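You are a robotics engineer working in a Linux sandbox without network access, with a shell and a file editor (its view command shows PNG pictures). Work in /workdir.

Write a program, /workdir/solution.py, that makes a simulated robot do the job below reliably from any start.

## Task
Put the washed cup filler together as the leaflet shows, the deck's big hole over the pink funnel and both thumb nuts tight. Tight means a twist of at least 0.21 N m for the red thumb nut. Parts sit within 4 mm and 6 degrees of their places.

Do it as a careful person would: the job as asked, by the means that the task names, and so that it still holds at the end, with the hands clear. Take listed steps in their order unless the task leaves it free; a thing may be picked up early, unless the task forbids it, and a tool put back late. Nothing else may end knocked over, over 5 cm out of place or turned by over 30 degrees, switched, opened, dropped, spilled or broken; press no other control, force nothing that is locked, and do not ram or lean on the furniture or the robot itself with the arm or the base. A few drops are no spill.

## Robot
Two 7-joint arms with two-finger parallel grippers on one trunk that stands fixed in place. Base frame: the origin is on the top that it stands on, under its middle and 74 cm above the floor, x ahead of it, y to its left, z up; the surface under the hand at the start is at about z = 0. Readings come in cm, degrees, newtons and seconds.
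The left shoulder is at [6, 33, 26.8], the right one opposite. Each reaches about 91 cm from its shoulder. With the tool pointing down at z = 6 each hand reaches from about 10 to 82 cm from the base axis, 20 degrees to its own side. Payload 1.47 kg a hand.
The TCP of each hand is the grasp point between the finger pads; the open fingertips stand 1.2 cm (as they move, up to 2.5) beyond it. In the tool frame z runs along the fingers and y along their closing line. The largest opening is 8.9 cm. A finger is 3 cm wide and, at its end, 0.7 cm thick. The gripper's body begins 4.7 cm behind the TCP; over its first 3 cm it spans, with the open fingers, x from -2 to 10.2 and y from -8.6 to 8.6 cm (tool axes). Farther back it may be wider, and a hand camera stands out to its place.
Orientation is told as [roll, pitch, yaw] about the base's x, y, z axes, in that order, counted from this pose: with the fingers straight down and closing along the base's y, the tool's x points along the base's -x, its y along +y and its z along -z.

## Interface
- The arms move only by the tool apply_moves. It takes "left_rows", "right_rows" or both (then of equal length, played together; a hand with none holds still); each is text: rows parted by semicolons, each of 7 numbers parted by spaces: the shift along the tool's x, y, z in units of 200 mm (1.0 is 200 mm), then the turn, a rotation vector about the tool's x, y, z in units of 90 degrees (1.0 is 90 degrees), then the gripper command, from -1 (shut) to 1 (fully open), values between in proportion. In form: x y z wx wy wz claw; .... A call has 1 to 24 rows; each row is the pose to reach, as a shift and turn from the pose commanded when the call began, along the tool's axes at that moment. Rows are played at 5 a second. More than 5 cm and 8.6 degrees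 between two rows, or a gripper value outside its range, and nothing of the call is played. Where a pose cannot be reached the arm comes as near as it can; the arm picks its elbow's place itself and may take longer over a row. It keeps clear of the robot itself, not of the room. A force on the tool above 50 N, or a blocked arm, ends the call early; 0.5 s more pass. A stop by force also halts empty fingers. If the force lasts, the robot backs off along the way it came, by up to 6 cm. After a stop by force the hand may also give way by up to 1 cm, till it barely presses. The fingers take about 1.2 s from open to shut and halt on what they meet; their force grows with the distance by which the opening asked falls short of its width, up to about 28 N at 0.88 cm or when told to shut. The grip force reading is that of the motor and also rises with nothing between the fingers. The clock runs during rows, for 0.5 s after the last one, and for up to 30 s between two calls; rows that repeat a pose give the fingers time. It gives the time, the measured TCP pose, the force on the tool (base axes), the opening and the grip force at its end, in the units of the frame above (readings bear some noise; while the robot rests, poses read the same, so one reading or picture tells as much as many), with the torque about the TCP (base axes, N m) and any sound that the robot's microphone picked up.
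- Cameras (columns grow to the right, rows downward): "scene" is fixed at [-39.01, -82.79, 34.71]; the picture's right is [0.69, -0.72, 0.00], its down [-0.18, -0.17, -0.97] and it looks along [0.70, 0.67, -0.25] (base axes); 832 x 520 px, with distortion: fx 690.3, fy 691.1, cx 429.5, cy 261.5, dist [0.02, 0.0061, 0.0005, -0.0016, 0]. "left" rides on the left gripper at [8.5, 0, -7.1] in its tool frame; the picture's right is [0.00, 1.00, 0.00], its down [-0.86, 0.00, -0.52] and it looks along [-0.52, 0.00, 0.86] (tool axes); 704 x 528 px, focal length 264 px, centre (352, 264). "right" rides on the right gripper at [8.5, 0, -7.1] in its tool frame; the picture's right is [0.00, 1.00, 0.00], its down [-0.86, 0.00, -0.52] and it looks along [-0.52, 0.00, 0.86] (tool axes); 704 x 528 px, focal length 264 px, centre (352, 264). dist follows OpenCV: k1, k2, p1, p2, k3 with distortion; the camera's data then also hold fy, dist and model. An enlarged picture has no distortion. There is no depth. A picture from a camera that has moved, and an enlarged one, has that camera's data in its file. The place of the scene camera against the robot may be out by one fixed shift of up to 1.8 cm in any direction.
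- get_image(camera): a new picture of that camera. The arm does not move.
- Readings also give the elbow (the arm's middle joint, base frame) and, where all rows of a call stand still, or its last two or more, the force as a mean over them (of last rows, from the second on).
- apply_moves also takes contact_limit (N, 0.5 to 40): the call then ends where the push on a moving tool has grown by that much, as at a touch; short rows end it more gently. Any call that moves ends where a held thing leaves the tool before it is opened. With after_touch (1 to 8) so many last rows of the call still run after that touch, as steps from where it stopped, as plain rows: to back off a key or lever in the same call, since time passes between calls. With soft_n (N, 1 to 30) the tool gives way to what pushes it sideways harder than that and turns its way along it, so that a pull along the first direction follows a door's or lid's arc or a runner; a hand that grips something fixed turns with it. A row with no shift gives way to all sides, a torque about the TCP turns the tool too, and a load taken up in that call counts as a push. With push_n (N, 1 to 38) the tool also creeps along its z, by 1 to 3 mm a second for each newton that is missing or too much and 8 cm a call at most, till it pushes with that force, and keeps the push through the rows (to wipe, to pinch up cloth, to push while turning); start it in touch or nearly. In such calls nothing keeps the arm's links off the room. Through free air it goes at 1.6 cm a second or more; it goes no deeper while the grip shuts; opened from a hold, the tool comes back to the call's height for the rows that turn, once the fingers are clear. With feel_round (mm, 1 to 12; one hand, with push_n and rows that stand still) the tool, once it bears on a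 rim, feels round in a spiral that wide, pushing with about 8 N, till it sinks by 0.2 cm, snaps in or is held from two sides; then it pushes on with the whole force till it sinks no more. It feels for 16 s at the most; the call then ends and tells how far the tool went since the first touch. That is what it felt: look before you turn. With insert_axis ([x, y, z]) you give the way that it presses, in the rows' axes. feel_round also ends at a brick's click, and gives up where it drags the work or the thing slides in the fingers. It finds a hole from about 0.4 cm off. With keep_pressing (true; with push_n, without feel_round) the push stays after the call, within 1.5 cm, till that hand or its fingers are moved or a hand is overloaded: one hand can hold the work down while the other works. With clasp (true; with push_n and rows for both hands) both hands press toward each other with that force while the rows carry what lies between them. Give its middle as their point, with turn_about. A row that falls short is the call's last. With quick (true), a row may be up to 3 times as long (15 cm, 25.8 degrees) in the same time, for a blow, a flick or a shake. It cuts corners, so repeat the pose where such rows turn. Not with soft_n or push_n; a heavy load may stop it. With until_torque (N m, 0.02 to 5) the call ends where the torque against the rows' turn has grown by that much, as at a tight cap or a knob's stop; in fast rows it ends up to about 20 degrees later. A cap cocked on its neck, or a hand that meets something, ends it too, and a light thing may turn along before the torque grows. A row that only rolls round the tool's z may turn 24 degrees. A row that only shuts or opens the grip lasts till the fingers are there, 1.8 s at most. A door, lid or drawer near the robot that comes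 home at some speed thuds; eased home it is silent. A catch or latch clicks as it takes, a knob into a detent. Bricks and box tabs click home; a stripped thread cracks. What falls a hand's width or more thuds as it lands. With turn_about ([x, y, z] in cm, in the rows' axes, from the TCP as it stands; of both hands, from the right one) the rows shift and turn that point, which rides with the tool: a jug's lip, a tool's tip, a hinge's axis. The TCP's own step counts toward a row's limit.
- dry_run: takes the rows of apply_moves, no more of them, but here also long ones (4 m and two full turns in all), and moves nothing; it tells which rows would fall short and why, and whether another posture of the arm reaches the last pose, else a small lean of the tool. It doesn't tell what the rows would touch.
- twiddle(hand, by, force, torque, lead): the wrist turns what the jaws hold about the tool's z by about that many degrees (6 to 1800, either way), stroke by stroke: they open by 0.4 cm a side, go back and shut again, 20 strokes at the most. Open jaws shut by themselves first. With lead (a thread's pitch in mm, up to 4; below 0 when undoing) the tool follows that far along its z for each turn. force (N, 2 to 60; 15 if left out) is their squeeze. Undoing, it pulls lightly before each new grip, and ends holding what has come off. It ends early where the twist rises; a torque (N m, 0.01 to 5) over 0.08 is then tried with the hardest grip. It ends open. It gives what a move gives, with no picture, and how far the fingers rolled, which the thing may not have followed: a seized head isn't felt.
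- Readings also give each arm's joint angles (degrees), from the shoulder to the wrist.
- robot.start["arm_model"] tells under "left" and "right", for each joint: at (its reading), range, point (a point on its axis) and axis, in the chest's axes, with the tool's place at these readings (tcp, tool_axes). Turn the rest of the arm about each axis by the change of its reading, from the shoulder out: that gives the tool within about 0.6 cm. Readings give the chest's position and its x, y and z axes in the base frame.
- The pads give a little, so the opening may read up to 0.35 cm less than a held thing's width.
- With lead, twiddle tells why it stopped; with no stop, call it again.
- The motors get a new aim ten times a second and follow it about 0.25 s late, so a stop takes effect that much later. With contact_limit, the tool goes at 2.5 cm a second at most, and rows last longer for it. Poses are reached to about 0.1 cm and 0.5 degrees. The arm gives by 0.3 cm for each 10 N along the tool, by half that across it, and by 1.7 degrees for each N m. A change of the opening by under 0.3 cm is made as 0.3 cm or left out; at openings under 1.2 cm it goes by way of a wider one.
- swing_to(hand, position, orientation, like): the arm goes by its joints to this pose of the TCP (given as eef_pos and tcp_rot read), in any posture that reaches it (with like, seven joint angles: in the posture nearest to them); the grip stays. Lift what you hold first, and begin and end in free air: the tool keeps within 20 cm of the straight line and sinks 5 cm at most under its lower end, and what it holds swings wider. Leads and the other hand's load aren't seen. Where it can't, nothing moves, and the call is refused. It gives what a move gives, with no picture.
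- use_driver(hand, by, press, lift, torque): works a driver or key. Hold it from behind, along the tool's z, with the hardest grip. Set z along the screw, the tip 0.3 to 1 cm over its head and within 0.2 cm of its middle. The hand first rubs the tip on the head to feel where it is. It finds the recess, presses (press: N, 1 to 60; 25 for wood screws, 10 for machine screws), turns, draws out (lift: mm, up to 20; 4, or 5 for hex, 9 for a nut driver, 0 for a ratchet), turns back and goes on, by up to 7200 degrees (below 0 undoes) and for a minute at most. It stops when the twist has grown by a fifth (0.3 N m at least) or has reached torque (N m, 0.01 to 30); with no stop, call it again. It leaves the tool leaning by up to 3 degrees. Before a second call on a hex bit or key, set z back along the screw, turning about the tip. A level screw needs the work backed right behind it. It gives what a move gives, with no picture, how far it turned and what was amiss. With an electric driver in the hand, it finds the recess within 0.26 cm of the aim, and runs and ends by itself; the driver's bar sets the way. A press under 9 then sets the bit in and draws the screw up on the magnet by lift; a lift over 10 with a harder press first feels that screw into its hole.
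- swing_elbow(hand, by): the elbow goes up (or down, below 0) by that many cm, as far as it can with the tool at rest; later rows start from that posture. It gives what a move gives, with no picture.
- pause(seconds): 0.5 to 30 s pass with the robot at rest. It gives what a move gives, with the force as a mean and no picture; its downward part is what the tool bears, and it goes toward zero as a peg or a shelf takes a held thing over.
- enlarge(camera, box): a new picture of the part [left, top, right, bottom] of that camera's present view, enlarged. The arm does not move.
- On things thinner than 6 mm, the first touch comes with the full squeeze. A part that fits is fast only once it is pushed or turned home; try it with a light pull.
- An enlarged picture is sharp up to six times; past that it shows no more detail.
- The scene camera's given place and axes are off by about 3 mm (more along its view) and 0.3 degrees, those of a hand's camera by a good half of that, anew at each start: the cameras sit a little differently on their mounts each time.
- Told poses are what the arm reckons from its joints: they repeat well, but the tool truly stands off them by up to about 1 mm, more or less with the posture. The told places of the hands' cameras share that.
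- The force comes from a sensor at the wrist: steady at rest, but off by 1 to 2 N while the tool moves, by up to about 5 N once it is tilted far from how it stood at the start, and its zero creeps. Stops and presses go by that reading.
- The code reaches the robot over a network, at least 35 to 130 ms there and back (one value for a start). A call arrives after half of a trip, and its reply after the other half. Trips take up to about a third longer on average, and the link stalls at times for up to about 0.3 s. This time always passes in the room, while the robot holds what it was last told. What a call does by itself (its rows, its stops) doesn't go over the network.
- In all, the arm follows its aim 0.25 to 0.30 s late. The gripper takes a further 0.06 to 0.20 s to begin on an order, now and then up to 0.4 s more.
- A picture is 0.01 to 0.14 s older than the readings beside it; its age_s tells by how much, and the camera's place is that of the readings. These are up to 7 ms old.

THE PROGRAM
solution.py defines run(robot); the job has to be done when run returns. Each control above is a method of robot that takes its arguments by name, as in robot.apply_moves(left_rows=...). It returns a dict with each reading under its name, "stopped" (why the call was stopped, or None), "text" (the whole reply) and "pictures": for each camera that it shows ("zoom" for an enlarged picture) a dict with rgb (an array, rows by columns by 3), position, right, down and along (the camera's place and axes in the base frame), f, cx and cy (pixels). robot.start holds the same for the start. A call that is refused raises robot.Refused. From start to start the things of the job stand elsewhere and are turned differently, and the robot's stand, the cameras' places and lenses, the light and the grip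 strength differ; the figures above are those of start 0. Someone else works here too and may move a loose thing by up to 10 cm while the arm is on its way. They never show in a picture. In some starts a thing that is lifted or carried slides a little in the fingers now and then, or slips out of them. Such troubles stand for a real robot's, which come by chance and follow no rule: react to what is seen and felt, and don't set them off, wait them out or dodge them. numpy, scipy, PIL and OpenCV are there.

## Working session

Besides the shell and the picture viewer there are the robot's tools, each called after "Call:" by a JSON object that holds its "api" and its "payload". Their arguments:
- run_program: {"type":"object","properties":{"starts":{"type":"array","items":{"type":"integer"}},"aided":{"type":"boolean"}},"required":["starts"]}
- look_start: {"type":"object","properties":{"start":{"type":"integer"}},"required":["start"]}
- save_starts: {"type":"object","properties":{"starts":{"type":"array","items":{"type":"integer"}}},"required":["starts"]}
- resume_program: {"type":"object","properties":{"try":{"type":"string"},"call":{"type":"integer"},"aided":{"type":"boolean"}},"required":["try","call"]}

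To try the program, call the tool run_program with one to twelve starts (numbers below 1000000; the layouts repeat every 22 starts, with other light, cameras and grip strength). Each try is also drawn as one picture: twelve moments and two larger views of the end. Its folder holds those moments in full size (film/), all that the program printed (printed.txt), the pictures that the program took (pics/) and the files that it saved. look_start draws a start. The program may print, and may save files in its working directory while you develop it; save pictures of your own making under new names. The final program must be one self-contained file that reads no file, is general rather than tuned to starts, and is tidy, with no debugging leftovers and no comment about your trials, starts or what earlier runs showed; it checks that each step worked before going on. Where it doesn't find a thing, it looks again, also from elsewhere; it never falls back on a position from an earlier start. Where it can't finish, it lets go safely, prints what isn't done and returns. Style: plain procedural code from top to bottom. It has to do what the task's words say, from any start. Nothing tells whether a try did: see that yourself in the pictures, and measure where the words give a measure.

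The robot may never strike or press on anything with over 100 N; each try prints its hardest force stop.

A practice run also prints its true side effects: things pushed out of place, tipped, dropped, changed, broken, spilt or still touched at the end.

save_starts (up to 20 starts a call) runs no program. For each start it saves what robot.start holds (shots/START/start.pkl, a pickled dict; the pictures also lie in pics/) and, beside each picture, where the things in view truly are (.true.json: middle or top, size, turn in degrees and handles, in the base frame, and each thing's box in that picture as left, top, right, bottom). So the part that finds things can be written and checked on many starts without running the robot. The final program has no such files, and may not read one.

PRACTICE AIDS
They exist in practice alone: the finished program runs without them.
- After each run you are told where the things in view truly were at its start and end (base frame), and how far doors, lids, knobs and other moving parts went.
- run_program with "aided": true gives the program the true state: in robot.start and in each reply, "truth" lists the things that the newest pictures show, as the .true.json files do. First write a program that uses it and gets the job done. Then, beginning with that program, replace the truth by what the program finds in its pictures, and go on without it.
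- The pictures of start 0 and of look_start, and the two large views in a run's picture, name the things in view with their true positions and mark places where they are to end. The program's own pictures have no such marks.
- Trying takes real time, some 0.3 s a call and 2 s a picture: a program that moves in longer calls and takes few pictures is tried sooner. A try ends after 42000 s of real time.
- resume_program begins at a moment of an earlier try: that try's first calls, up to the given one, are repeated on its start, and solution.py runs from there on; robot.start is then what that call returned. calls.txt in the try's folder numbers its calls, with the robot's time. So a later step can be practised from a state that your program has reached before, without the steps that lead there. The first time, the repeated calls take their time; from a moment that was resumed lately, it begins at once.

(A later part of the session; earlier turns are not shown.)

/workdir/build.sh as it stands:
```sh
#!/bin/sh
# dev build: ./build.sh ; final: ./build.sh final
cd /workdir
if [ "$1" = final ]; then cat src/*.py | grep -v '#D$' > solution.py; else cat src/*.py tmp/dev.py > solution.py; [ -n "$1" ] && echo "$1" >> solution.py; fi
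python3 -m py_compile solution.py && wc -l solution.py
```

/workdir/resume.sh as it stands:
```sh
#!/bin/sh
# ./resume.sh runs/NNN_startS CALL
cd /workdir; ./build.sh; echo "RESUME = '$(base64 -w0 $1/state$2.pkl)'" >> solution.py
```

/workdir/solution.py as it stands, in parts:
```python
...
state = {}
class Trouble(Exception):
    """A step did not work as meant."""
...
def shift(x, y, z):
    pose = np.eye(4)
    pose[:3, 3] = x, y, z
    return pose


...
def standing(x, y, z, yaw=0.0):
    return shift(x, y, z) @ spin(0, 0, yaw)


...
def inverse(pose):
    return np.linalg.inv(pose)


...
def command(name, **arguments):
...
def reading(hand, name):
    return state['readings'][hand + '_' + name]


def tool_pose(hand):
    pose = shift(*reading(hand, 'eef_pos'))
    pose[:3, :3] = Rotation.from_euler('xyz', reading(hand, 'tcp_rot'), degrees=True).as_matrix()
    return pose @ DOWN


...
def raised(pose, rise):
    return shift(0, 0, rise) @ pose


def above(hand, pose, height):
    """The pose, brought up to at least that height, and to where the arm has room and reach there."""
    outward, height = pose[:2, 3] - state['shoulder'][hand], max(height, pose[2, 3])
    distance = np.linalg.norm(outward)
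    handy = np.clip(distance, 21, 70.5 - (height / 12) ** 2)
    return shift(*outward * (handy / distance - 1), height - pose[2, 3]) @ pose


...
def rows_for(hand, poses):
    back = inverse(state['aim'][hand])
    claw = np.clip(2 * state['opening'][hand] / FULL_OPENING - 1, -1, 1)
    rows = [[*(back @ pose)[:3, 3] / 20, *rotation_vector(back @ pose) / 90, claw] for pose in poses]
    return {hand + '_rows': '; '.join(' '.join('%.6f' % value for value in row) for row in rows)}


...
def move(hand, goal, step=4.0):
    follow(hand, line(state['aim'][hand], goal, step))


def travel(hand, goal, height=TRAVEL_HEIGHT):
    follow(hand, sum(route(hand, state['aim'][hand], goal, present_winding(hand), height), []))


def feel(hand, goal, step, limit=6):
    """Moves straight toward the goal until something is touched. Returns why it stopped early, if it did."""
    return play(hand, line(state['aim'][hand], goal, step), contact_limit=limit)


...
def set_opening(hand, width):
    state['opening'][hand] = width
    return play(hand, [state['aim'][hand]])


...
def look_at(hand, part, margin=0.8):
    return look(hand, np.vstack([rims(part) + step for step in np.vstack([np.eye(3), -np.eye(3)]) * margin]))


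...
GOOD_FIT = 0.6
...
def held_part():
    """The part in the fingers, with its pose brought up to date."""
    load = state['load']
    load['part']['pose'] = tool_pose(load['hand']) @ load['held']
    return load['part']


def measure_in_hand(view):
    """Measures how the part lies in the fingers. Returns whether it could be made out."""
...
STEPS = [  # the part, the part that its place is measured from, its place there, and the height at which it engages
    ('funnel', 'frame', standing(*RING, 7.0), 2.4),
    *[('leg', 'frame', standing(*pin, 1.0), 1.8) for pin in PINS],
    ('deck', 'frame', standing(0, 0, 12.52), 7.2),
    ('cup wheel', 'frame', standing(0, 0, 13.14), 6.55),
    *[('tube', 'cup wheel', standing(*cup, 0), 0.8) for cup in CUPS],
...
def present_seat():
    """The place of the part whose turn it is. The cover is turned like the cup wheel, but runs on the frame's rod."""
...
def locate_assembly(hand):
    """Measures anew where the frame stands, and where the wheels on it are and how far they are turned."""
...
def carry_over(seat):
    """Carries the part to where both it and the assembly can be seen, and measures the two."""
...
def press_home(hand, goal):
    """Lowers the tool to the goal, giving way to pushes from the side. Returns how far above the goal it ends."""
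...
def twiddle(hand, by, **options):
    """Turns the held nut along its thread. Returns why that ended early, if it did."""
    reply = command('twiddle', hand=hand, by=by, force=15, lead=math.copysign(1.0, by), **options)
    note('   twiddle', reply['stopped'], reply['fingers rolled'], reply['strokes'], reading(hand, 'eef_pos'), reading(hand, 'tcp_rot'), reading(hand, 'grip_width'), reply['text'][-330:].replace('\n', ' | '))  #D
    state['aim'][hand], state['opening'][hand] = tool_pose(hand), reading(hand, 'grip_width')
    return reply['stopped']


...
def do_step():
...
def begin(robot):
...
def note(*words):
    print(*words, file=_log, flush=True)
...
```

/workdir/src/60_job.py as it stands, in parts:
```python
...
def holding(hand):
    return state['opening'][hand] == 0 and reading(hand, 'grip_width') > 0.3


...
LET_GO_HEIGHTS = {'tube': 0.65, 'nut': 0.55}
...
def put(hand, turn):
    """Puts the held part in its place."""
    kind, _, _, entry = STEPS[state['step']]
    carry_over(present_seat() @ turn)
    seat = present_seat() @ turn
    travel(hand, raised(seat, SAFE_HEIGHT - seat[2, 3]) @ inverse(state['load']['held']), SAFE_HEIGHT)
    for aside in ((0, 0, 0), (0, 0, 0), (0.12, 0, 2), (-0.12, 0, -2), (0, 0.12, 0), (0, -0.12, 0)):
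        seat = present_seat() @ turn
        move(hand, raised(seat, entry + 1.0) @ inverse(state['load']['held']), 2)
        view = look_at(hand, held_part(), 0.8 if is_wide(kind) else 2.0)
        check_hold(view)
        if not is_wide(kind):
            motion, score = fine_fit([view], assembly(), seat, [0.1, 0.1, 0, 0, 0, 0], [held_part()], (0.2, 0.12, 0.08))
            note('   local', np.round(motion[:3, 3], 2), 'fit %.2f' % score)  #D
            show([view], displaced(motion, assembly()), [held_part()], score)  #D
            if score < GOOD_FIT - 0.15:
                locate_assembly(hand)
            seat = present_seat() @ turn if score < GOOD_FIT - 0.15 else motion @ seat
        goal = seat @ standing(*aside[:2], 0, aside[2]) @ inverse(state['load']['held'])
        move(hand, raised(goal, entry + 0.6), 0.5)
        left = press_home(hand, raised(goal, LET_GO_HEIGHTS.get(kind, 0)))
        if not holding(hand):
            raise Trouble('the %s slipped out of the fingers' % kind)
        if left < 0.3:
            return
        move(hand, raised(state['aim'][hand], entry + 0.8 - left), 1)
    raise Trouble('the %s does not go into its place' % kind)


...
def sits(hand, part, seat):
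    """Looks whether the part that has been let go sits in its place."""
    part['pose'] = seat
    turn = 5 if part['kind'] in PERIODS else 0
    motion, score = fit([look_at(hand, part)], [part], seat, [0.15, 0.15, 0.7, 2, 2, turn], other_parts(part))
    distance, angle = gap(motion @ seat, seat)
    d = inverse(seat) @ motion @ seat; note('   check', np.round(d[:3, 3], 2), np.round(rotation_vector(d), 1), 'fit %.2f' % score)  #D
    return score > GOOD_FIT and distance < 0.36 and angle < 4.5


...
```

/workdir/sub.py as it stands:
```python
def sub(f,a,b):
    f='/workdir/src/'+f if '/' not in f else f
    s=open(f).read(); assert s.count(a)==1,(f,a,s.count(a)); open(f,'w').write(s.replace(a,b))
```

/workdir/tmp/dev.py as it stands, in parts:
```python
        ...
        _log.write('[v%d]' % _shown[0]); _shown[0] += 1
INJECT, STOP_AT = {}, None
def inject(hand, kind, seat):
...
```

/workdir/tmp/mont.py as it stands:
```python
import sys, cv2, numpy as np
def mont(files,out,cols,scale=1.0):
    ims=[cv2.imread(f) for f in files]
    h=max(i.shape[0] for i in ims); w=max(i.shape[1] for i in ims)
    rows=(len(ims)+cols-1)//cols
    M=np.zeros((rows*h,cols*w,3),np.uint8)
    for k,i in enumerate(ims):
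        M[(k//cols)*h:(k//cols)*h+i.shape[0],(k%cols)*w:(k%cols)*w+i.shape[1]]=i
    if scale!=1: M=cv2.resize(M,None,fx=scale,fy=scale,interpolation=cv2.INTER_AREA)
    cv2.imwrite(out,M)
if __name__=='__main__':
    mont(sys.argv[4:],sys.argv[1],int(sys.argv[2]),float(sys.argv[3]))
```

Call:
{"api": "run_program", "payload": {"starts": [7]}}

```text
start 7: the program ran to its end; ended at 1053 s after 551 calls; force stops 0; side effects: none; picture: runs/018_start7/film.png
truly, at the start (base frame, cm): filler frame middle [29.4, -33.0, 9.9], turned -90.0 degrees; filler funnel middle [43.7, 3.6, 2.6], turned -119.0 degrees; filler leg middle [14.7, 5.6, 7.2], turned -88.0 degrees; filler leg middle [19.1, 5.7, 7.2], turned -88.0 degrees; filler leg middle [23.4, 5.8, 7.2], turned -88.0 degrees; filler deck middle [24.3, -11.5, 1.3], turned -50.0 degrees; cup wheel middle [43.0, -11.0, 1.1], turned -78.0 degrees; portion tube middle [20.0, -46.3, 1.4], turned -71.0 degrees; portion tube middle [14.5, -56.0, 1.4], turned -83.0 degrees; portion tube middle [6.8, -59.8, 1.4], turned -67.0 degrees; portion tube middle [27.0, -48.1, 1.4], turned -94.0 degrees; portion tube middle [27.2, -55.3, 1.4], turned -84.0 degrees; portion tube middle [22.3, -62.8, 1.4], turned -111.0 degrees; cover wheel middle [41.0, -52.6, 1.0], turned -65.0 degrees; hopper bridge middle [18.8, -70.7, 0.5], turned -90.0 degrees; filler hopper middle [49.4, -69.4, 4.9], turned -84.0 degrees
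truly, at the end (base frame, cm): filler frame middle [29.5, -32.9, 9.9], turned -90.0 degrees; filler funnel middle [22.5, -33.0, 9.6], turned -159.0 degrees; filler leg middle [24.8, -38.4, 7.0], turned 173.0 degrees; filler leg middle [24.8, -27.6, 7.0], turned -28.0 degrees; filler leg middle [34.1, -32.9, 7.0], turned -121.0 degrees; filler deck middle [27.9, -33.0, 13.8], turned -90.0 degrees; cup wheel middle [27.9, -33.1, 14.2], turned -89.0 degrees; portion tube middle [30.5, -37.6, 14.6], turned 40.0 degrees; portion tube middle [25.4, -37.7, 14.6], turned -33.0 degrees; portion tube middle [25.3, -28.7, 14.6], turned 53.0 degrees; portion tube middle [22.7, -33.2, 14.6], turned -14.0 degrees; portion tube middle [30.5, -28.6, 14.6], turned -42.0 degrees; portion tube middle [33.2, -33.0, 14.6], turned -20.0 degrees; cover wheel middle [27.9, -33.0, 16.3], turned -29.0 degrees; hopper bridge middle [33.1, -32.9, 18.0], turned -90.0 degrees; filler hopper middle [33.1, -33.0, 21.2], turned -43.0 degrees
Step 14: the right arm did not get where it was sent (stopped in row 15 (right hand): the held thing left the tool; the commanded pose is now the measured one).
Step 15: the nut does not go into its place.
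```

```bash
cd /workdir && ls runs | tail -3 && grep -v "likely.*fit" runs/018_start7/log.txt | awk '/== 12/{f=1} f' | cut -c1-230
```

```text
017_start7
017_start8
018_start7
== 12 cover wheel time 444 calls 331
grasp right cost 2.8 lean 0 pick [ 40. -29.  96.] 180 put [22. -0. 89.] 180 yaw 270 j3 -6.0
[v98]   before grasp [ 41.   -52.62   0.  ] moved [0.02 0.12] fit 0.90
   width 2.81 28.0 [0.5, -0.6, 0.5]
[v99][v100]   in hand [-0.04  0.   -0.  ] [ 0.1 -0.1  0. ] fit 0.87 2.81
[v101]   assembly True [ 27.85 -33.27] 0.68 fit 0.83
   assembly False [ 27.8  -33.08] 0.26 fit 0.82
[v102][v103]   in hand [-0.04  0.02  0.05] [-0.  0.  0.] fit 0.90 2.81
   stopped: stopped in row 22 (right hand): the force on the tool changed by as much as was asked; the commanded [0.2, -0.7, 0.3] [27.88, -33.01, 18.76]
   pressed, left -0.01 [0.2, -0.7, 0.3] [0.11, 0.11, 0.02]
[v104]   check [-0.03 -0.04  0.02] [ 0.1 -0.  -0. ] fit 0.91
== 13 bridge time 472 calls 353
grasp right cost 0.9 lean 0 pick [ 40. -71. 109.] 180 put [ 27.  -0. 180.] 180 yaw 180 j3 -13.0
[v105]   before grasp [ 18.73 -70.72  -0.  ] moved [0.06 0.12] fit 0.93
   width 5.59 27.2 [0.9, -0.7, 0.5]
   heard thud 491.4
   stopped: stopped in row 15 (right hand): the held thing left the tool; the commanded pose is now the measured [0.7, -0.8, 0.0] [34.72, -42.31, 24.53]
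TROUBLE the right arm did not get where it was sent (stopped in row 15 (right hand): the held thing left the tool; the commanded pose is now the measured one)
== 13 bridge time 493 calls 365
   hope bridge [ 34.8 -48.2   0.9] 0 likely 0.76
   hope bridge [ 53.2 -37.    0.9] 0 likely 0.41
   hope bridge [ 53.9 -22.5   0.9] 0 likely 0.40
   hope bridge [ 53.9 -33.7   0.9] 0 likely 0.39
   hope bridge [ 34.  -33.5  13.8] 0 likely 0.28
[v106][v107][v108][v109][v110][v111][v112][v113][v114][v115][v116][v117][v118][v119][v120][v121][v122][v123][v124][v125]   stray bridge [ 34.75 -47.98   0.01] tilt 0.4 fit 0.96 False
   stray bridge [ 32.45 -33.45  13.07] tilt 0.8 fit 0.33 True
   stray bridge [ 53.39 -34.39  -0.58] tilt 14.9 fit 0.23 False
   stray bridge [ 53.94 -22.55   0.75] tilt 11.0 fit 0.22 False
   stray bridge [ 52.98 -37.39   1.18] tilt 13.1 fit 0.21 False
grasp right cost 8.6 lean -26 pick [ 33. -27. 131.] 154 put [ 28.  -0. 180.] 154 yaw 180 j3 -13.8
[v126]   before grasp [ 34.65 -47.91   0.  ] moved [0.12 0.04] fit 0.94
   width 5.59 26.5 [0.8, -1.0, 1.0]
[v127]   in hand [-0.    0.06 -0.07] [0.2 0.  0.3] fit 0.91 5.59
[v128]   assembly True [ 27.85 -33.26] 0.55 fit 0.83
   assembly False [ 27.82 -33.04] 0.28 fit 0.87
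[v129]   in hand [-0.    0.04  0.07] [-0.2  0.  -0. ] fit 0.91 5.59
   local [ 0.01 -0.   -0.  ] fit 0.83
[v130]   stopped: stopped in row 13 (right hand): the force on the tool changed by as much as was asked; the commanded [0.3, -1.0, 1.0] [33.78, -33.0, 20.33]
   pressed, left 0.05 [0.3, -1.0, 1.0] [0.11, 0.02, -0.04]
[v131]   check [ 0.02 -0.01  0.03] [-0.2  0.2 -0. ] fit 0.88
== 14 nut time 528 calls 399
grasp right cost 4.4 lean 0 pick [ 45.  56. 126.] 180 put [22. -0. 90.] 180 yaw 270 j3 -4.8
[v132]   before grasp [30.92  3.85  0.  ] moved [0.01 0.  ] fit 0.93
   width 2.81 27.7 [0.3, -0.3, 1.0]
[v133]   in hand [ 0.   -0.07 -0.  ] [ 0. -0.  0.] fit 0.93 2.81
[v134]   assembly True [ 27.88 -33.26] 0.47 fit 0.91
   assembly False [ 27.87 -33.1 ] 0.48 fit 0.75
[v135]   in hand [ 0.    0.04 -0.03] [-0.1 -0.  -0. ] fit 0.92 2.81
   local [-0.01 -0.01  0.  ] fit 0.88
[v136]   stopped: stopped in row 7 (right hand): the force on the tool changed by as much as was asked; the commanded  [0.2, -0.4, 0.5] [27.88, -33.04, 22.51]
   stopped: stopped in row 4 (right hand): the force on the tool changed by as much as was asked; the commanded  [0.4, -0.2, 0.9] [27.89, -33.04, 22.52]
   pressed, left 0.51 [0.4, -0.2, 0.9] [0.05, 0.08, 0.0]
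[v137]   in hand [ 0.   -0.01 -0.04] [ 0. -0.  0.] fit 0.92 2.81
   local [-0.02 -0.03  0.  ] fit 0.87
[v138]   stopped: stopped in row 6 (right hand): the force on the tool changed by as much as was asked; the commanded  [0.0, -0.1, 0.9] [27.82, -33.11, 22.49]
   stopped: stopped in row 4 (right hand): the force on the tool changed by as much as was asked; the commanded  [0.6, -0.3, 1.0] [27.83, -33.11, 22.51]
   pressed, left 0.51 [0.6, -0.3, 1.0] [0.05, 0.09, 0.01]
[v139]   in hand [ 0.    0.02 -0.01] [-0.1 -0.   0. ] fit 0.95 2.81
   local [-0.02 -0.01  0.  ] fit 0.86
[v140]   stopped: stopped in row 6 (right hand): the force on the tool changed by as much as was asked; the commanded  [0.5, -0.5, 1.3] [28.05, -33.13, 22.64]
   stopped: stopped in row 4 (right hand): the force on the tool changed by as much as was asked; the commanded  [0.4, -0.2, 0.8] [27.95, -33.07, 22.58]
   stopped: stopped in row 4 (right hand): the force on the tool changed by as much as was asked; the commanded  [0.4, -0.3, 0.7] [27.95, -33.07, 22.58]
   pressed, left 0.58 [0.4, -0.3, 0.7] [0.06, 0.1, 0.01]
[v141]   in hand [ 0.    0.03 -0.09] [-0.1 -0.   0.7] fit 0.91 2.81
   local [-0.01 -0.05  0.  ] fit 0.86
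[v142]   stopped: stopped in row 7 (right hand): the force on the tool changed by as much as was asked; the commanded  [0.6, -0.2, 1.0] [27.77, -33.09, 22.5]
   stopped: stopped in row 4 (right hand): the force on the tool changed by as much as was asked; the commanded  [0.4, -0.3, 0.0] [27.77, -33.07, 22.46]
   pressed, left 0.52 [0.4, -0.3, 0.0] [0.12, 0.07, 0.0]
[v143]   in hand [-0.    0.   -0.03] [-0.  -0.  -0.4] fit 0.91 2.81
   local [-0.01 -0.02  0.  ] fit 0.86
[v144]   stopped: stopped in row 7 (right hand): the force on the tool changed by as much as was asked; the commanded  [0.3, -0.6, 0.8] [27.91, -33.02, 22.53]
   stopped: stopped in row 4 (right hand): the force on the tool changed by as much as was asked; the commanded  [0.4, -0.5, 0.7] [27.9, -33.02, 22.53]
   pressed, left 0.59 [0.4, -0.5, 0.7] [0.07, 0.11, 0.0]
[v145]   in hand [-0.    0.01 -0.  ] [0.2 0.  0.5] fit 0.90 2.81
   local [-0.01 -0.01 -0.  ] fit 0.86
[v146]   stopped: stopped in row 6 (right hand): the force on the tool changed by as much as was asked; the commanded  [0.2, -0.3, 0.8] [27.89, -33.28, 22.63]
   stopped: stopped in row 4 (right hand): the force on the tool changed by as much as was asked; the commanded  [0.3, -0.2, 0.9] [27.89, -33.26, 22.63]
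   pressed, left 0.71 [0.3, -0.2, 0.9] [0.06, 0.06, 0.0]
TROUBLE the nut does not go into its place
[v147][v148]   in hand [-0.13  0.02 -0.31] [ 0.1 -1.1 -0. ] fit 0.95 2.75
   stopped: stopped in row 11 (right hand): the force on the tool changed by as much as was asked; the commanded [0.5, -0.8, 0.9] [30.89, 3.87, 2.56]
   set down [30.89  3.85 -0.02] 0.6 [0.5, -0.8, 0.9]
== 14 nut time 611 calls 458
grasp right cost 4.6 lean 0 pick [52. 58. 88.] 180 put [22. -0. 89.] 180 yaw 270 j3 19.7
[v149]   before grasp [33.23 11.25  0.  ] moved [0.02 0.  ] fit 0.92
   width 2.89 27.5 [0.8, -0.6, 0.7]
[v150]   in hand [-0.   -0.01 -0.08] [0.4 0.  0. ] fit 0.92 2.89
[v151]   assembly True [ 27.88 -33.28] 0.49 fit 0.92
   assembly False [ 27.87 -33.11] 0.53 fit 0.74
[v152]   in hand [ 0.    0.01 -0.03] [-0.3  0.  -1.3] fit 0.88 2.89
   local [-0.01 -0.01  0.  ] fit 0.87
[v153]   stopped: stopped in row 6 (right hand): the force on the tool changed by as much as was asked; the commanded  [0.2, -0.2, 0.9] [27.92, -33.13, 22.59]
   stopped: stopped in row 4 (right hand): the force on the tool changed by as much as was asked; the commanded  [0.6, -0.3, 0.7] [27.9, -33.14, 22.58]
   pressed, left 0.66 [0.6, -0.3, 0.7] [0.06, 0.12, 0.0]
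[v154]   in hand [-0.    0.01 -0.03] [0.1 0.  0. ] fit 0.89 2.89
   local [-0.03 -0.02  0.  ] fit 0.82
[v155]   stopped: stopped in row 6 (right hand): the force on the tool changed by as much as was asked; the commanded  [0.1, -0.3, 1.1] [27.84, -33.16, 22.55]
   stopped: stopped in row 4 (right hand): the force on the tool changed by as much as was asked; the commanded  [0.3, 0.0, 1.1] [27.83, -33.19, 22.56]
   pressed, left 0.66 [0.3, 0.0, 1.1] [0.05, 0.11, 0.01]
[v156]   in hand [-0.    0.04 -0.09] [0.1 0.  0. ] fit 0.84 2.89
   local [-0.02 -0.05  0.  ] fit 0.85
[v157]   stopped: stopped in row 6 (right hand): the force on the tool changed by as much as was asked; the commanded  [0.6, -0.6, 1.1] [27.91, -33.31, 22.62]
   stopped: stopped in row 4 (right hand): the force on the tool changed by as much as was asked; the commanded  [0.6, -0.4, 1.3] [27.93, -33.31, 22.62]
   pressed, left 0.75 [0.6, -0.4, 1.3] [0.07, 0.13, 0.0]
[v158]   in hand [0.   0.01 0.  ] [-0.  -0.  -1.2] fit 0.88 2.89
   local [-0.04  0.02 -0.  ] fit 0.86
[v159]   stopped: stopped in row 7 (right hand): the force on the tool changed by as much as was asked; the commanded  [1.0, -0.3, 1.3] [27.79, -33.01, 22.03]
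   pressed, left 0.15 [1.0, -0.3, 1.3] [0.06, 0.19, 0.01]
   twiddle None 1090.0 7 [27.8, -33.01, 21.61] [-0.3, 0.3, 74.8] 4.4 .68, 0.68] | right_wrist_torque: [0.06, 0.13, -0.01] | right_grip_width: 4.4 | right_grip_force: 0.1 | right_joint angles: [-28.9, -59.8, 23.0, 159.5, 19.8, 78.6
   twiddle None 970.0 6 [27.82, -33.0, 21.3] [0.2, 0.7, 4.5] 4.21 .63, 0.86] | right_wrist_torque: [0.06, 0.11, 0.01] | right_grip_width: 4.21 | right_grip_force: 0.0 | right_joint angles: [-42.5, -64.3, 32.3, 158.3, 28.7, 83.7, 1
   twiddle the twist at the wrist rose to the torque asked for 119.0 4 [27.84, -33.01, 21.18] [-0.2, -0.4, 163.0] 4.21 grip_width: 4.21 | right_grip_force: 0.1 | right_joint angles: [0.1, -54.1, -0.4, 160.6, 0.0, 73.8, 16.8] | rig
[v160]   check [-0.06  0.04  0.2 ] [ 0.2 -0.6 -0. ] fit 0.92
== 15 nut time 817 calls 501
grasp right cost 6.1 lean 0 pick [ 44.  56. 266.] 180 put [ 32.  -0. 269.] 180 yaw 90 j3 -0.3
[v161]   before grasp [30.87  3.95  0.  ] moved [0.04 0.  ] fit 0.97
   width 2.81 28.7 [0.9, -0.7, 1.1]
[v162]   in hand [-0.   -0.02 -0.03] [-0.  0. -0.] fit 0.92 2.81
[v163]   assembly True [ 27.81 -33.23] 0.52 fit 0.78
   assembly False [ 27.77 -32.98] 0.14 fit 0.83
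[v164]   in hand [-0.    0.03  0.15] [-0.  0. -0.] fit 0.91 2.81
   local [ 0.06 -0.1  -0.  ] fit 0.87
[v165]   stopped: stopped in row 7 (right hand): the force on the tool changed by as much as was asked; the commanded  [1.3, -0.4, 1.8] [38.23, -32.99, 22.03]
   pressed, left 0.08 [1.3, -0.4, 1.8] [0.06, 0.17, 0.01]
   twiddle None 1030.0 7 [38.16, -32.92, 21.79] [0.5, 0.7, -40.8] 4.21 9, -0.46, 0.67] | right_wrist_torque: [0.1, 0.18, 0.0] | right_grip_width: 4.21 | right_grip_force: 0.2 | right_joint angles: [-77.0, -64.1, 56.3, 140.8, 49.0,
   twiddle None 900.0 6 [38.21, -32.96, 21.5] [0.4, 0.5, -41.3] 4.21 2, -0.53, 0.59] | right_wrist_torque: [0.12, 0.2, 0.02] | right_grip_width: 4.21 | right_grip_force: 0.0 | right_joint angles: [-77.5, -65.1, 56.8, 141.0, 49.8, 
   twiddle the twist at the wrist rose to the torque asked for 317.0 6 [38.24, -32.86, 21.52] [-0.1, -1.0, 102.5] 4.21 p_width: 4.21 | right_grip_force: 0.1 | right_joint angles: [-37.0, -33.8, 32.2, 145.0, 20.0, 66.2, 59.7] | rig
[v166]   check [0.07 0.1  0.15] [ 0.1 -0.3  0. ] fit 0.92
== 16 hopper time 1015 calls 525
grasp right cost 0.1 lean 0 pick [ 52. -42. 248.] 180 put [ 22.  -4. 246.] 180 yaw 110 j3 16.1
[v167]   before grasp [ 49.43 -69.39  -0.  ] moved [0.07 0.  ] fit 0.89
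   width 0.68 27.7 [1.2, -1.3, 0.8]
[v168][v169]   in hand [0.07 0.07 0.43] [-0.7 -0.3 -0.4] fit 0.86 0.68
[v170]   assembly True [ 27.92 -33.24] 0.64 fit 0.80
   assembly False [ 27.87 -33.05] 0.48 fit 0.85
[v171][v172]   in hand [0.02 0.04 0.  ] [-0.2  0.1 -0. ] fit 0.84 0.68
   pressed, left 0.04 [-0.3, -0.7, 4.2] [0.16, 0.16, 0.03]
[v173]   check [-0.01 -0.05  0.06] [-0.2  0.1 -0. ] fit 0.90
```

```bash
cd /workdir && python3 tmp/mont.py tmp/m1.png 2 1 runs/018_start7/v134.jpg runs/018_start7/v133.jpg runs/018_start7/v135.jpg runs/018_start7/v164.jpg; sed -n '399,402p' runs/018_start7/calls.txt; ls runs/018_start7/state*; grep -l feel_round runs/*/solution.py
```

```text
399 528.6 s enlarge
400 529.1 s dry_run
401 533.5 s apply_moves
402 533.6 s enlarge
runs/018_start7/state0.pkl
runs/018_start7/state117.pkl
runs/018_start7/state138.pkl
runs/018_start7/state159.pkl
runs/018_start7/state182.pkl
runs/018_start7/state205.pkl
runs/018_start7/state226.pkl
runs/018_start7/state247.pkl
runs/018_start7/state268.pkl
runs/018_start7/state289.pkl
runs/018_start7/state310.pkl
runs/018_start7/state331.pkl
runs/018_start7/state353.pkl
runs/018_start7/state365.pkl
runs/018_start7/state399.pkl
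runs/018_start7/state458.pkl
runs/018_start7/state501.pkl
runs/018_start7/state525.pkl
runs/018_start7/state87.pkl
```

View /workdir/tmp/m1.png

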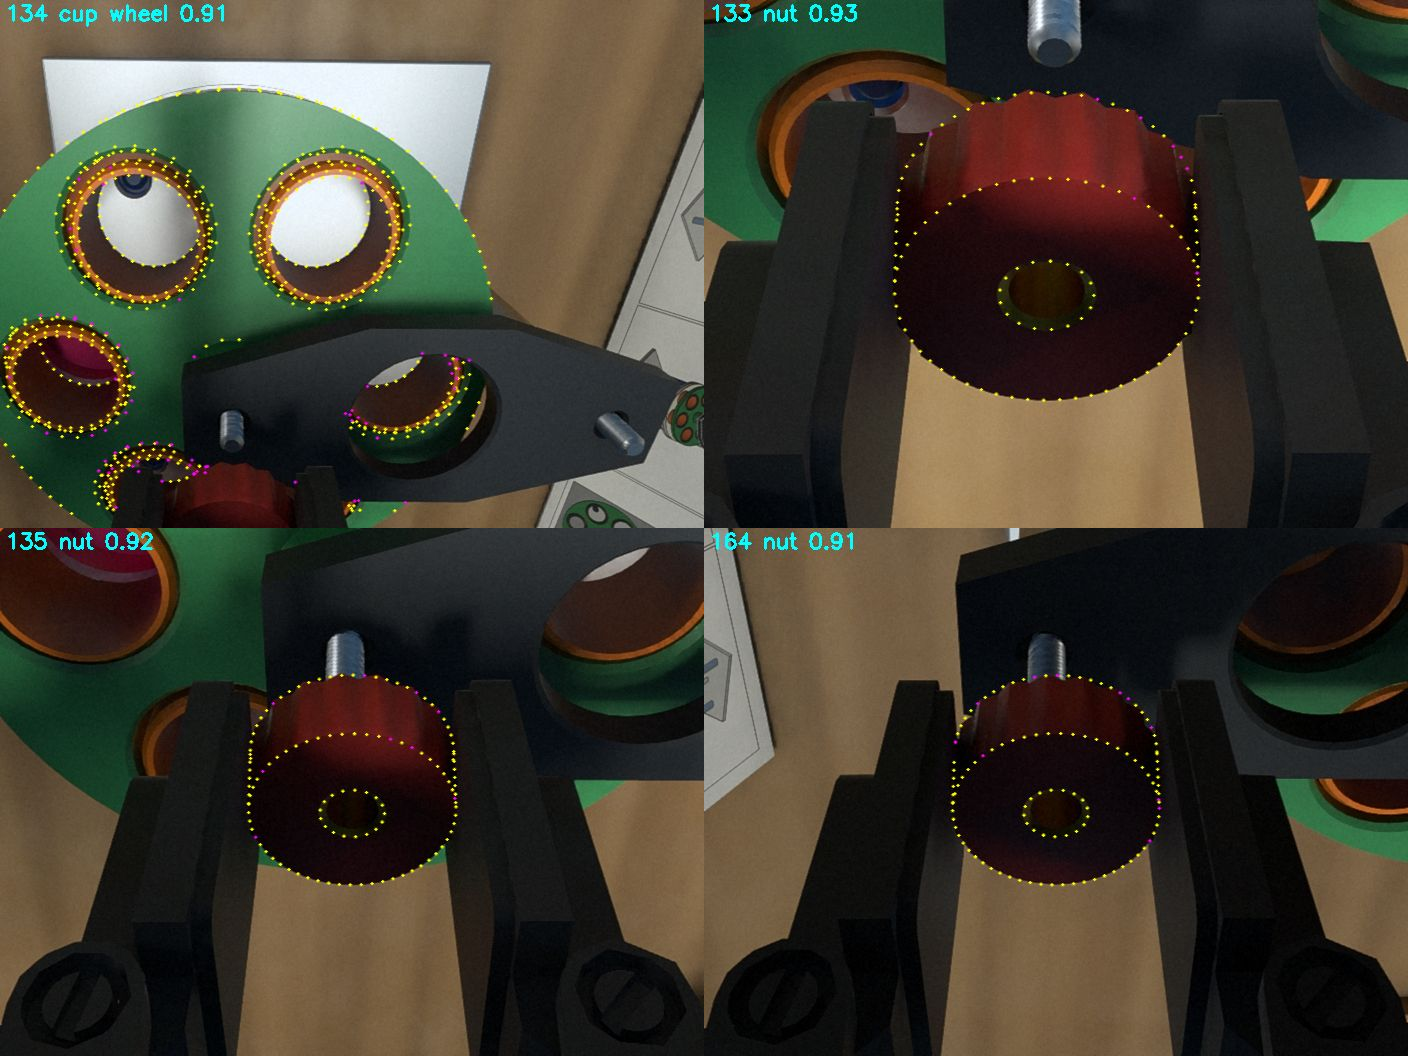

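```bash
cd /workdir && cat > tmp/test_feel.py <<'E'

def put(hand, turn):
    kind, _, _, entry = STEPS[state['step']]
    carry_over(present_seat() @ turn)
    seat = present_seat() @ turn
    for dx, dy, mm, n in ((0, 0, 3, 8), (0.15, -0.1, 3, 8), (-0.2, -0.1, 3, 8), (0, 0.3, 3, 8), (0.15, -0.1, 4, 5), (0.3, -0.2, 5, 8)):
        move(hand, raised(seat, entry + 1.0) @ inverse(state['load']['held']), 2)
        measure_in_hand(look_at(hand, held_part(), 2.0))
        goal = shift(dx, dy, 0) @ seat @ inverse(state['load']['held'])
        move(hand, raised(goal, entry + 0.25), 0.5)
        t = state['readings']['time']
        reply = command('apply_moves', **rows_for(hand, [state['aim'][hand]] * 2), push_n=n, feel_round=mm)
        note('FEEL', dx, dy, mm, n, 'dt %.1f' % (reply['time'] - t), 'rel', np.round(tool_pose(hand)[:3, 3] - (seat @ inverse(state['load']['held']))[:3, 3], 2), reading(hand, 'eef_pos'), reading(hand, 'tcp_rot'), reading(hand, 'force'), '|', reply['stopped'], '|', {k: v for k, v in reply.items() if not k.startswith(('left', 'right', 'chest', 'pictures', 'text', 'stopped'))})
        note(reply['text'][:500].replace('\n', ' | '))
        state['aim'][hand] = tool_pose(hand)
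        move(hand, raised(state['aim'][hand], 2.0), 0.5)
        locate_assembly(hand)
    raise SystemError('end of test')
def run(robot):
    begin(robot)
    try: do_step()
    except SystemError: pass
E
./resume.sh runs/018_start7 399 && cat tmp/test_feel.py >> solution.py
```

```text
1579 solution.py
```

Call:
{"api": "resume_program", "payload": {"try": "018_start7", "call": 399}}

```text
start 7: the program crashed; ended at 569 s after 18 calls; force stops 0; side effects: filler nut is still touched; picture: runs/019_start7/film.png
truly, at the start (base frame, cm): filler frame middle [29.4, -33.0, 9.9], turned -90.0 degrees; filler funnel middle [43.7, 3.6, 2.6], turned -119.0 degrees; filler leg middle [14.7, 5.6, 7.2], turned -88.0 degrees; filler leg middle [19.1, 5.7, 7.2], turned -88.0 degrees; filler leg middle [23.4, 5.8, 7.2], turned -88.0 degrees; filler deck middle [24.3, -11.5, 1.3], turned -50.0 degrees; cup wheel middle [43.0, -11.0, 1.1], turned -78.0 degrees; portion tube middle [20.0, -46.3, 1.4], turned -71.0 degrees; portion tube middle [14.5, -56.0, 1.4], turned -83.0 degrees; portion tube middle [6.8, -59.8, 1.4], turned -67.0 degrees; portion tube middle [27.0, -48.1, 1.4], turned -94.0 degrees; portion tube middle [27.2, -55.3, 1.4], turned -84.0 degrees; portion tube middle [22.3, -62.8, 1.4], turned -111.0 degrees; cover wheel middle [41.0, -52.6, 1.0], turned -65.0 degrees; hopper bridge middle [18.8, -70.7, 0.5], turned -90.0 degrees; filler hopper middle [49.4, -69.4, 4.9], turned -84.0 degrees
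truly, at the end (base frame, cm): filler frame middle [29.0, -33.0, 9.9], turned -89.0 degrees; filler funnel middle [22.1, -33.2, 9.6], turned -158.0 degrees; filler leg middle [24.4, -38.5, 7.0], turned 174.0 degrees; filler leg middle [24.2, -27.8, 7.0], turned -27.0 degrees; filler deck middle [27.4, -33.1, 13.8], turned -89.0 degrees; cup wheel middle [27.5, -33.2, 14.2], turned -88.0 degrees; portion tube middle [30.1, -37.6, 14.6], turned 42.0 degrees; portion tube middle [25.0, -37.8, 14.6], turned -32.0 degrees; portion tube middle [24.7, -28.8, 14.6], turned 53.0 degrees; portion tube middle [22.2, -33.4, 14.6], turned -13.0 degrees; portion tube middle [29.9, -28.7, 14.6], turned -41.0 degrees; portion tube middle [32.7, -33.0, 14.6], turned -19.0 degrees; cover wheel middle [27.4, -33.1, 16.3], turned -28.0 degrees; hopper bridge middle [32.7, -32.9, 18.0], turned -88.0 degrees; filler hopper middle [49.4, -69.4, 4.9], turned -84.0 degrees; red thumb nut middle [27.4, -33.0, 19.9], turned 55.0 degrees
Traceback (most recent call last):
  File "solution.py", line 1601, in run
    try: do_step()
         ~~~~~~~^^
  File "solution.py", line 1461, in do_step
    put(hand, turn)
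    ~~~^^^^^^^^^^^^
  File "solution.py", line 1596, in put
    move(hand, raised(state['aim'][hand], 2.0), 0.5)
    ~~~~^^^^^^^^^^^^^^^^^^^^^^^^^^^^^^^^^^^^^^^^^^^^
  File "solution.py", line 439, in move
    follow(hand, line(state['aim'][hand], goal, step))
    ~~~~~~^^^^^^^^^^^^^^^^^^^^^^^^^^^^^^^^^^^^^^^^^^^^
  File "solution.py", line 434, in follow
    raise Trouble('the %s arm did not get where it was sent (%s)' % (hand, stopped))
<run_path>.Trouble: the right arm did not get where it was sent (out of reach)
```

```bash
cd /workdir && cut -c1-700 runs/019_start7/log.txt; cat runs/019_start7/calls.txt | tail -8
```

```text
== 14 nut time 528 calls 399
grasp right cost 4.4 lean 0 pick [ 45.  56. 126.] 180 put [22. -0. 90.] 180 yaw 270 j3 -4.8
[v0]   before grasp [30.91  3.79  0.  ] moved [0.02 0.  ] fit 0.91
   width 2.81 27.4 [0.6, -0.5, 0.9]
[v1]   in hand [ 0.   -0.03  0.04] [ 0.1 -0.   0. ] fit 0.92 2.81
[v2]   assembly True [ 27.87 -33.26] 0.47 fit 0.91
   assembly False [ 27.86 -33.1 ] 0.49 fit 0.78
[v3]   in hand [0.   0.03 0.  ] [-0.3 -0.   0. ] fit 0.89 2.81
FEEL 0 0 3 8 dt 17.6 rel [-0.08  0.02  0.41] [27.79, -33.08, 21.88] [0.2, -0.3, -88.7] [-2.4, 3.7, 5.2] | None | {'time': 567.3, 'the right tool went since the first touch': [0.0, 0.0, -0.16]}
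time: 567.3 | left_eef_pos: [27.32, 54.07, 38.13] | left_tcp_rot: [-0.2, -0.3, 150.4] | left_force: [-0.3, -1.1, 0.0] | left_mean force: [-0.21, -0.97, 0.01] | left_wrist_torque: [0.16, -0.04, 0.01] | left_grip_width: 6.05 | left_grip_force: 0.0 | left_joint angles: [-6.2, -38.2, -24.2, 121.2, -15.1, 94.3, -56.4] | left_elbow: [-8.5, 33.62, 52.81] | right_eef_pos: [27.79, -33.08, 21.88] | right_tcp_rot: [0.2, -0.3, -88.7] | right_force: [-2.4, 3.7, 5.2] | right_mean force: [0.99, -0.43, 6.84] | right_wrist_torque: [0.07, -
   stopped: out of reach [-2.7, 0.1, -18.0] [27.41, -33.15, 22.65]
410 546.5 s apply_moves
411 546.6 s enlarge
412 547.0 s enlarge
413 548.3 s apply_moves
414 548.4 s enlarge
415 549.7 s apply_moves
416 567.3 s apply_moves
417 568.8 s apply_moves
```

```bash
cd /workdir && cat > tmp/test_feel.py <<'E'

def put(hand, turn):
    kind, _, _, entry = STEPS[state['step']]
    carry_over(present_seat() @ turn)
    for dx, dy, mm, n in ((0.15, -0.1, 3, 8), (-0.2, -0.1, 3, 8), (0, 0.3, 3, 8), (0.15, -0.1, 4, 5), (0.25, -0.2, 5, 8)):
        seat = present_seat() @ turn
        travel(hand, raised(seat, entry + 1.0) @ inverse(state['load']['held']), 22)
        measure_in_hand(look_at(hand, held_part(), 2.0))
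        goal = shift(dx, dy, 0) @ seat @ inverse(state['load']['held'])
        move(hand, raised(goal, entry + 0.6), 0.5)
        press_home(hand, raised(goal, 0.55))
        t = state['readings']['time']
        reply = command('apply_moves', **rows_for(hand, [state['aim'][hand]] * 2), push_n=n, feel_round=mm)
        note('FEEL', dx, dy, mm, n, 'dt %.1f' % (reply['time'] - t), 'rel', np.round(tool_pose(hand)[:3, 3] - (seat @ inverse(state['load']['held']))[:3, 3], 2), reading(hand, 'eef_pos'), reading(hand, 'tcp_rot'), reading(hand, 'force'), '|', reply['stopped'], '|', {k: v for k, v in reply.items() if not k.startswith(('left', 'right', 'chest', 'pictures', 'text', 'stopped'))})
        state['aim'][hand] = tool_pose(hand)
        st = feel(hand, raised(state['aim'][hand], 1.5), 0.15, 12)
        note('PULL', st, reading(hand, 'force'), reading(hand, 'eef_pos'))
        if st:
            twiddle(hand, 400, torque=0.3)
            for _ in range(3):
                r = command('twiddle', hand=hand, by=-1800, force=15, lead=-1.0)
                note('UNDO', r['stopped'], {k: v for k, v in r.items() if not k.startswith(('left', 'right', 'chest', 'pictures', 'text', 'stopped'))}, reading(hand, 'eef_pos'), reading(hand, 'tcp_rot'), reading(hand, 'grip_width'), reading(hand, 'force'))
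                state['aim'][hand] = tool_pose(hand)
                if r['stopped']: break
            set_opening(hand, 0)
            st = feel(hand, raised(state['aim'][hand], 2.5), 0.3, 8)
            note('PULL2', st, reading(hand, 'force'), reading(hand, 'eef_pos'), reading(hand, 'grip_width'))
            if st: break
        move(hand, above(hand, state['aim'][hand], 25))
        locate_assembly(hand)
    raise SystemError('end of test')
def run(robot):
    begin(robot)
    try: do_step()
    except (SystemError, Trouble) as e: note(e)
E
./resume.sh runs/018_start7 399 && cat tmp/test_feel.py >> solution.py
```

```text
1579 solution.py
```

Call:
{"api": "resume_program", "payload": {"try": "018_start7", "call": 399}}

```text
start 7: the program ran to its end; ended at 621 s after 58 calls; force stops 0; side effects: filler nut is still touched; picture: runs/020_start7/film.png
truly, at the start (base frame, cm): filler frame middle [29.4, -33.0, 9.9], turned -90.0 degrees; filler funnel middle [43.7, 3.6, 2.6], turned -119.0 degrees; filler leg middle [14.7, 5.6, 7.2], turned -88.0 degrees; filler leg middle [19.1, 5.7, 7.2], turned -88.0 degrees; filler leg middle [23.4, 5.8, 7.2], turned -88.0 degrees; filler deck middle [24.3, -11.5, 1.3], turned -50.0 degrees; cup wheel middle [43.0, -11.0, 1.1], turned -78.0 degrees; portion tube middle [20.0, -46.3, 1.4], turned -71.0 degrees; portion tube middle [14.5, -56.0, 1.4], turned -83.0 degrees; portion tube middle [6.8, -59.8, 1.4], turned -67.0 degrees; portion tube middle [27.0, -48.1, 1.4], turned -94.0 degrees; portion tube middle [27.2, -55.3, 1.4], turned -84.0 degrees; portion tube middle [22.3, -62.8, 1.4], turned -111.0 degrees; cover wheel middle [41.0, -52.6, 1.0], turned -65.0 degrees; hopper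 bridge middle [18.8, -70.7, 0.5], turned -90.0 degrees; filler hopper middle [49.4, -69.4, 4.9], turned -84.0 degrees
truly, at the end (base frame, cm): filler frame middle [29.4, -33.0, 9.9], turned -90.0 degrees; filler funnel middle [22.5, -33.0, 9.6], turned -159.0 degrees; filler leg middle [24.7, -38.4, 7.0], turned 173.0 degrees; filler leg middle [24.7, -27.6, 7.0], turned -28.0 degrees; filler deck middle [27.8, -33.0, 13.8], turned -90.0 degrees; cup wheel middle [27.9, -33.1, 14.2], turned -90.0 degrees; portion tube middle [30.4, -37.6, 14.6], turned 40.0 degrees; portion tube middle [25.3, -37.7, 14.6], turned -33.0 degrees; portion tube middle [25.2, -28.7, 14.6], turned 52.0 degrees; portion tube middle [22.7, -33.2, 14.6], turned -14.0 degrees; portion tube middle [30.5, -28.7, 14.6], turned -43.0 degrees; portion tube middle [33.1, -33.1, 14.6], turned -20.0 degrees; cover wheel middle [27.8, -33.1, 16.3], turned -29.0 degrees; hopper bridge middle [33.0, -33.0, 18.0], turned -90.0 degrees; filler hopper middle [49.4, -69.4, 4.9], turned -84.0 degrees; red thumb nut middle [27.8, -33.0, 22.8], turned 55.0 degrees
```

```bash
cd /workdir && cut -c1-400 runs/020_start7/log.txt
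```

```text
== 14 nut time 528 calls 399
grasp right cost 4.4 lean 0 pick [ 45.  56. 126.] 180 put [22. -0. 90.] 180 yaw 270 j3 -4.8
[v0]   before grasp [30.92  3.82  0.  ] moved [0.03 0.  ] fit 0.93
   width 2.81 27.4 [0.5, -0.6, 0.6]
[v1]   in hand [ 0.    0.05 -0.01] [-0.1  0.  -0.3] fit 0.93 2.81
[v2]   assembly True [ 27.87 -33.27] 0.45 fit 0.92
   assembly False [ 27.86 -33.11] 0.51 fit 0.76
[v3]   in hand [0.   0.03 0.01] [-0.1 -0.   0. ] fit 0.92 2.81
   stopped: stopped in row 6 (right hand): the force on the tool changed by as much as was asked; the commanded  [0.2, -0.4, 1.2] [28.08, -33.2, 22.63]
   stopped: stopped in row 4 (right hand): the force on the tool changed by as much as was asked; the commanded  [0.3, -0.6, 0.9] [28.11, -33.2, 22.63]
   pressed, left 0.63 [0.3, -0.6, 0.9] [0.09, 0.05, 0.0]
FEEL 0.15 -0.1 3 8 dt 4.9 rel [-0.08  0.05  0.58] [27.79, -33.03, 22.03] [0.4, -0.3, -89.6] [1.4, -0.8, 1.1] | stopped in row 2 (right hand): it sank and bears again, or is held from two sides; the commanded pose is now the measured one | {'time': 558.0, 'the right tool went since the first touch': [-0.33, 0.18, -0.61]}
PULL None [0.7, -0.3, 0.3] [27.78, -33.06, 23.55]
[v4]   assembly True [ 27.89 -33.29] 0.46 fit 0.92
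   assembly False [ 27.88 -33.13] 0.49 fit 0.77
[v5]   in hand [ 0.    0.01 -0.02] [ 0.2  0.  -0. ] fit 0.92 2.81
   stopped: stopped in row 7 (right hand): the force on the tool changed by as much as was asked; the commanded  [0.3, -0.1, 0.8] [27.73, -33.17, 22.54]
   stopped: stopped in row 4 (right hand): the force on the tool changed by as much as was asked; the commanded  [0.8, 0.5, 1.1] [27.71, -33.2, 22.56]
   pressed, left 0.58 [0.8, 0.5, 1.1] [0.09, 0.01, 0.01]
FEEL -0.2 -0.1 3 8 dt 5.6 rel [-0.08  0.07  0.55] [27.8, -33.04, 21.98] [0.5, 0.3, -89.5] [1.8, -0.6, 1.1] | stopped in row 2 (right hand): it sank and bears again, or is held from two sides; the commanded pose is now the measured one | {'time': 573.5, 'the right tool went since the first touch': [0.01, 0.06, -0.48]}
PULL None [0.5, -0.4, 0.2] [27.76, -33.09, 23.52]
[v6]   assembly True [ 27.87 -33.28] 0.49 fit 0.91
   assembly False [ 27.85 -33.12] 0.48 fit 0.79
[v7]   in hand [0.   0.03 0.  ] [ 0. -0. -0.] fit 0.94 2.75
   stopped: stopped in row 7 (right hand): the force on the tool changed by as much as was asked; the commanded  [0.1, -1.1, 0.6] [27.87, -32.89, 22.55]
   stopped: stopped in row 5 (right hand): the force on the tool changed by as much as was asked; the commanded  [0.4, -0.7, 0.8] [27.87, -32.89, 22.55]
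   pressed, left 0.58 [0.4, -0.7, 0.8] [0.04, 0.13, 0.01]
FEEL 0 0.3 3 8 dt 3.8 rel [-0.06  0.08  0.58] [27.79, -33.02, 22.0] [0.3, -0.6, -89.6] [1.4, -0.8, 1.4] | stopped in row 2 (right hand): it sank and bears again, or is held from two sides; the commanded pose is now the measured one | {'time': 587.5, 'the right tool went since the first touch': [-0.05, -0.13, -0.53]}
PULL None [0.7, -0.8, 0.1] [27.8, -33.03, 23.52]
[v8]   assembly True [ 27.85 -33.26] 0.47 fit 0.92
   assembly False [ 27.81 -33.09] 0.47 fit 0.77
[v9]   in hand [ 0.    0.03 -0.04] [ 0.  0. -0.] fit 0.91 2.75
   stopped: stopped in row 6 (right hand): the force on the tool changed by as much as was asked; the commanded  [0.4, -0.6, 1.0] [28.04, -33.13, 22.61]
   stopped: stopped in row 4 (right hand): the force on the tool changed by as much as was asked; the commanded  [0.7, -0.6, 0.8] [28.06, -33.13, 22.61]
   pressed, left 0.63 [0.7, -0.6, 0.8] [0.11, 0.1, 0.01]
FEEL 0.15 -0.1 4 5 dt 4.9 rel [-0.04  0.01  0.59] [27.77, -33.03, 22.02] [0.4, 0.0, -89.5] [1.3, -0.4, 1.1] | stopped in row 2 (right hand): it sank and bears again, or is held from two sides; the commanded pose is now the measured one | {'time': 602.2, 'the right tool went since the first touch': [-0.21, 0.08, -0.6]}
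PULL None [0.7, -0.3, 0.6] [27.81, -33.06, 23.5]
[v10]   assembly True [ 27.86 -33.27] 0.49 fit 0.91
   assembly False [ 27.82 -33.1 ] 0.5 fit 0.80
[v11]   in hand [ 0.   -0.   -0.02] [-0.1 -0.   0. ] fit 0.93 2.75
   stopped: stopped in row 6 (right hand): the force on the tool changed by as much as was asked; the commanded  [0.8, -0.4, 1.3] [28.1, -33.22, 22.61]
   stopped: stopped in row 4 (right hand): the force on the tool changed by as much as was asked; the commanded  [0.6, 0.0, 1.4] [28.13, -33.21, 22.61]
   pressed, left 0.64 [0.6, 0.0, 1.4] [0.02, 0.11, 0.01]
FEEL 0.25 -0.2 5 8 dt 5.4 rel [-0.02  0.03  0.59] [27.8, -33.03, 22.01] [0.4, -0.3, -89.6] [0.8, -0.2, 1.7] | stopped in row 2 (right hand): it sank and bears again, or is held from two sides; the commanded pose is now the measured one | {'time': 617.7, 'the right tool went since the first touch': [-0.36, 0.22, -0.61]}
PULL None [0.5, -0.4, 0.2] [27.8, -33.02, 23.49]
[v12]   assembly True [ 27.83 -33.26] 0.56 fit 0.92
   assembly False [ 27.81 -33.1 ] 0.51 fit 0.79
end of test
```

```bash
cd /workdir && python3 - <<'E'
from sub import sub
J='60_job.py'
sub(J,'''def put(hand, turn):
''','''def feel_round(hand, goal):
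    """Lets the held part feel for its place on what it bears on. Returns how far above the goal the tool ends."""
    down = [float(value) for value in -state['aim'][hand][2, :3]]
    r = None  #D
    r = \\  #D
    command('apply_moves', **rows_for(hand, [state['aim'][hand]] * 2), push_n=8, feel_round=5, insert_axis=down)
    state['aim'][hand] = tool_pose(hand)
    note('   felt round, left %.2f' % (tool_pose(hand)[2, 3] - goal[2, 3]), r['stopped'], r.get('the %s tool went since the first touch' % hand), reading(hand, 'force'))  #D
    return tool_pose(hand)[2, 3] - goal[2, 3]


def put(hand, turn):
'''.replace("    r = None  #D\n    r = \\  #D\n","").replace("r['stopped'], r.get(","state['readings']['stopped'], state['readings'].get("))
sub(J,'''        left = press_home(hand, raised(goal, LET_GO_HEIGHTS.get(kind, 0)))
        if not holding(hand):
            raise Trouble('the %s slipped out of the fingers' % kind)
        if left < 0.3:
            return
        move(hand, raised(state['aim'][hand], entry + 0.8 - left), 1)
''','''        goal = raised(goal, LET_GO_HEIGHTS.get(kind, 0))
        left = press_home(hand, goal)
        if left > 0.3 and holding(hand):
            left = feel_round(hand, goal)
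        if not holding(hand):
            raise Trouble('the %s slipped out of the fingers' % kind)
        if left <= 0.3:
            return
        stopped = feel(hand, raised(state['aim'][hand], max(0.5, entry + 0.8 - left)), 0.3, 18)
        if stopped and 'force' in stopped:
            return
''')
sub(J,"distance < 0.36 and","distance < 0.38 and")
sub(J,"        goal = seat @ standing(*aside[:2], 0, aside[2]) @ inverse(state['load']['held'])\n","        goal = seat @ standing(*aside[:2], 0, aside[2]) @ inverse(state['load']['held'])\n        goal = shift(*MISS.pop(state['step'], (0, 0)), 0) @ goal  #D\n")
sub(J,"    return score > GOOD_FIT and distance <","    if DOUBT.get(state['step']): DOUBT[state['step']] -= 1; return False  #D\n    return score > GOOD_FIT and distance <")
sub('tmp/dev.py',"INJECT, STOP_AT = {}, None","INJECT, MISS, DOUBT, STOP_AT = {}, {}, {}, None")
E
./resume.sh runs/018_start7 399 && echo "DOUBT={14:2}; STOP_AT=15" >> solution.py
```

```text
1595 solution.py
```

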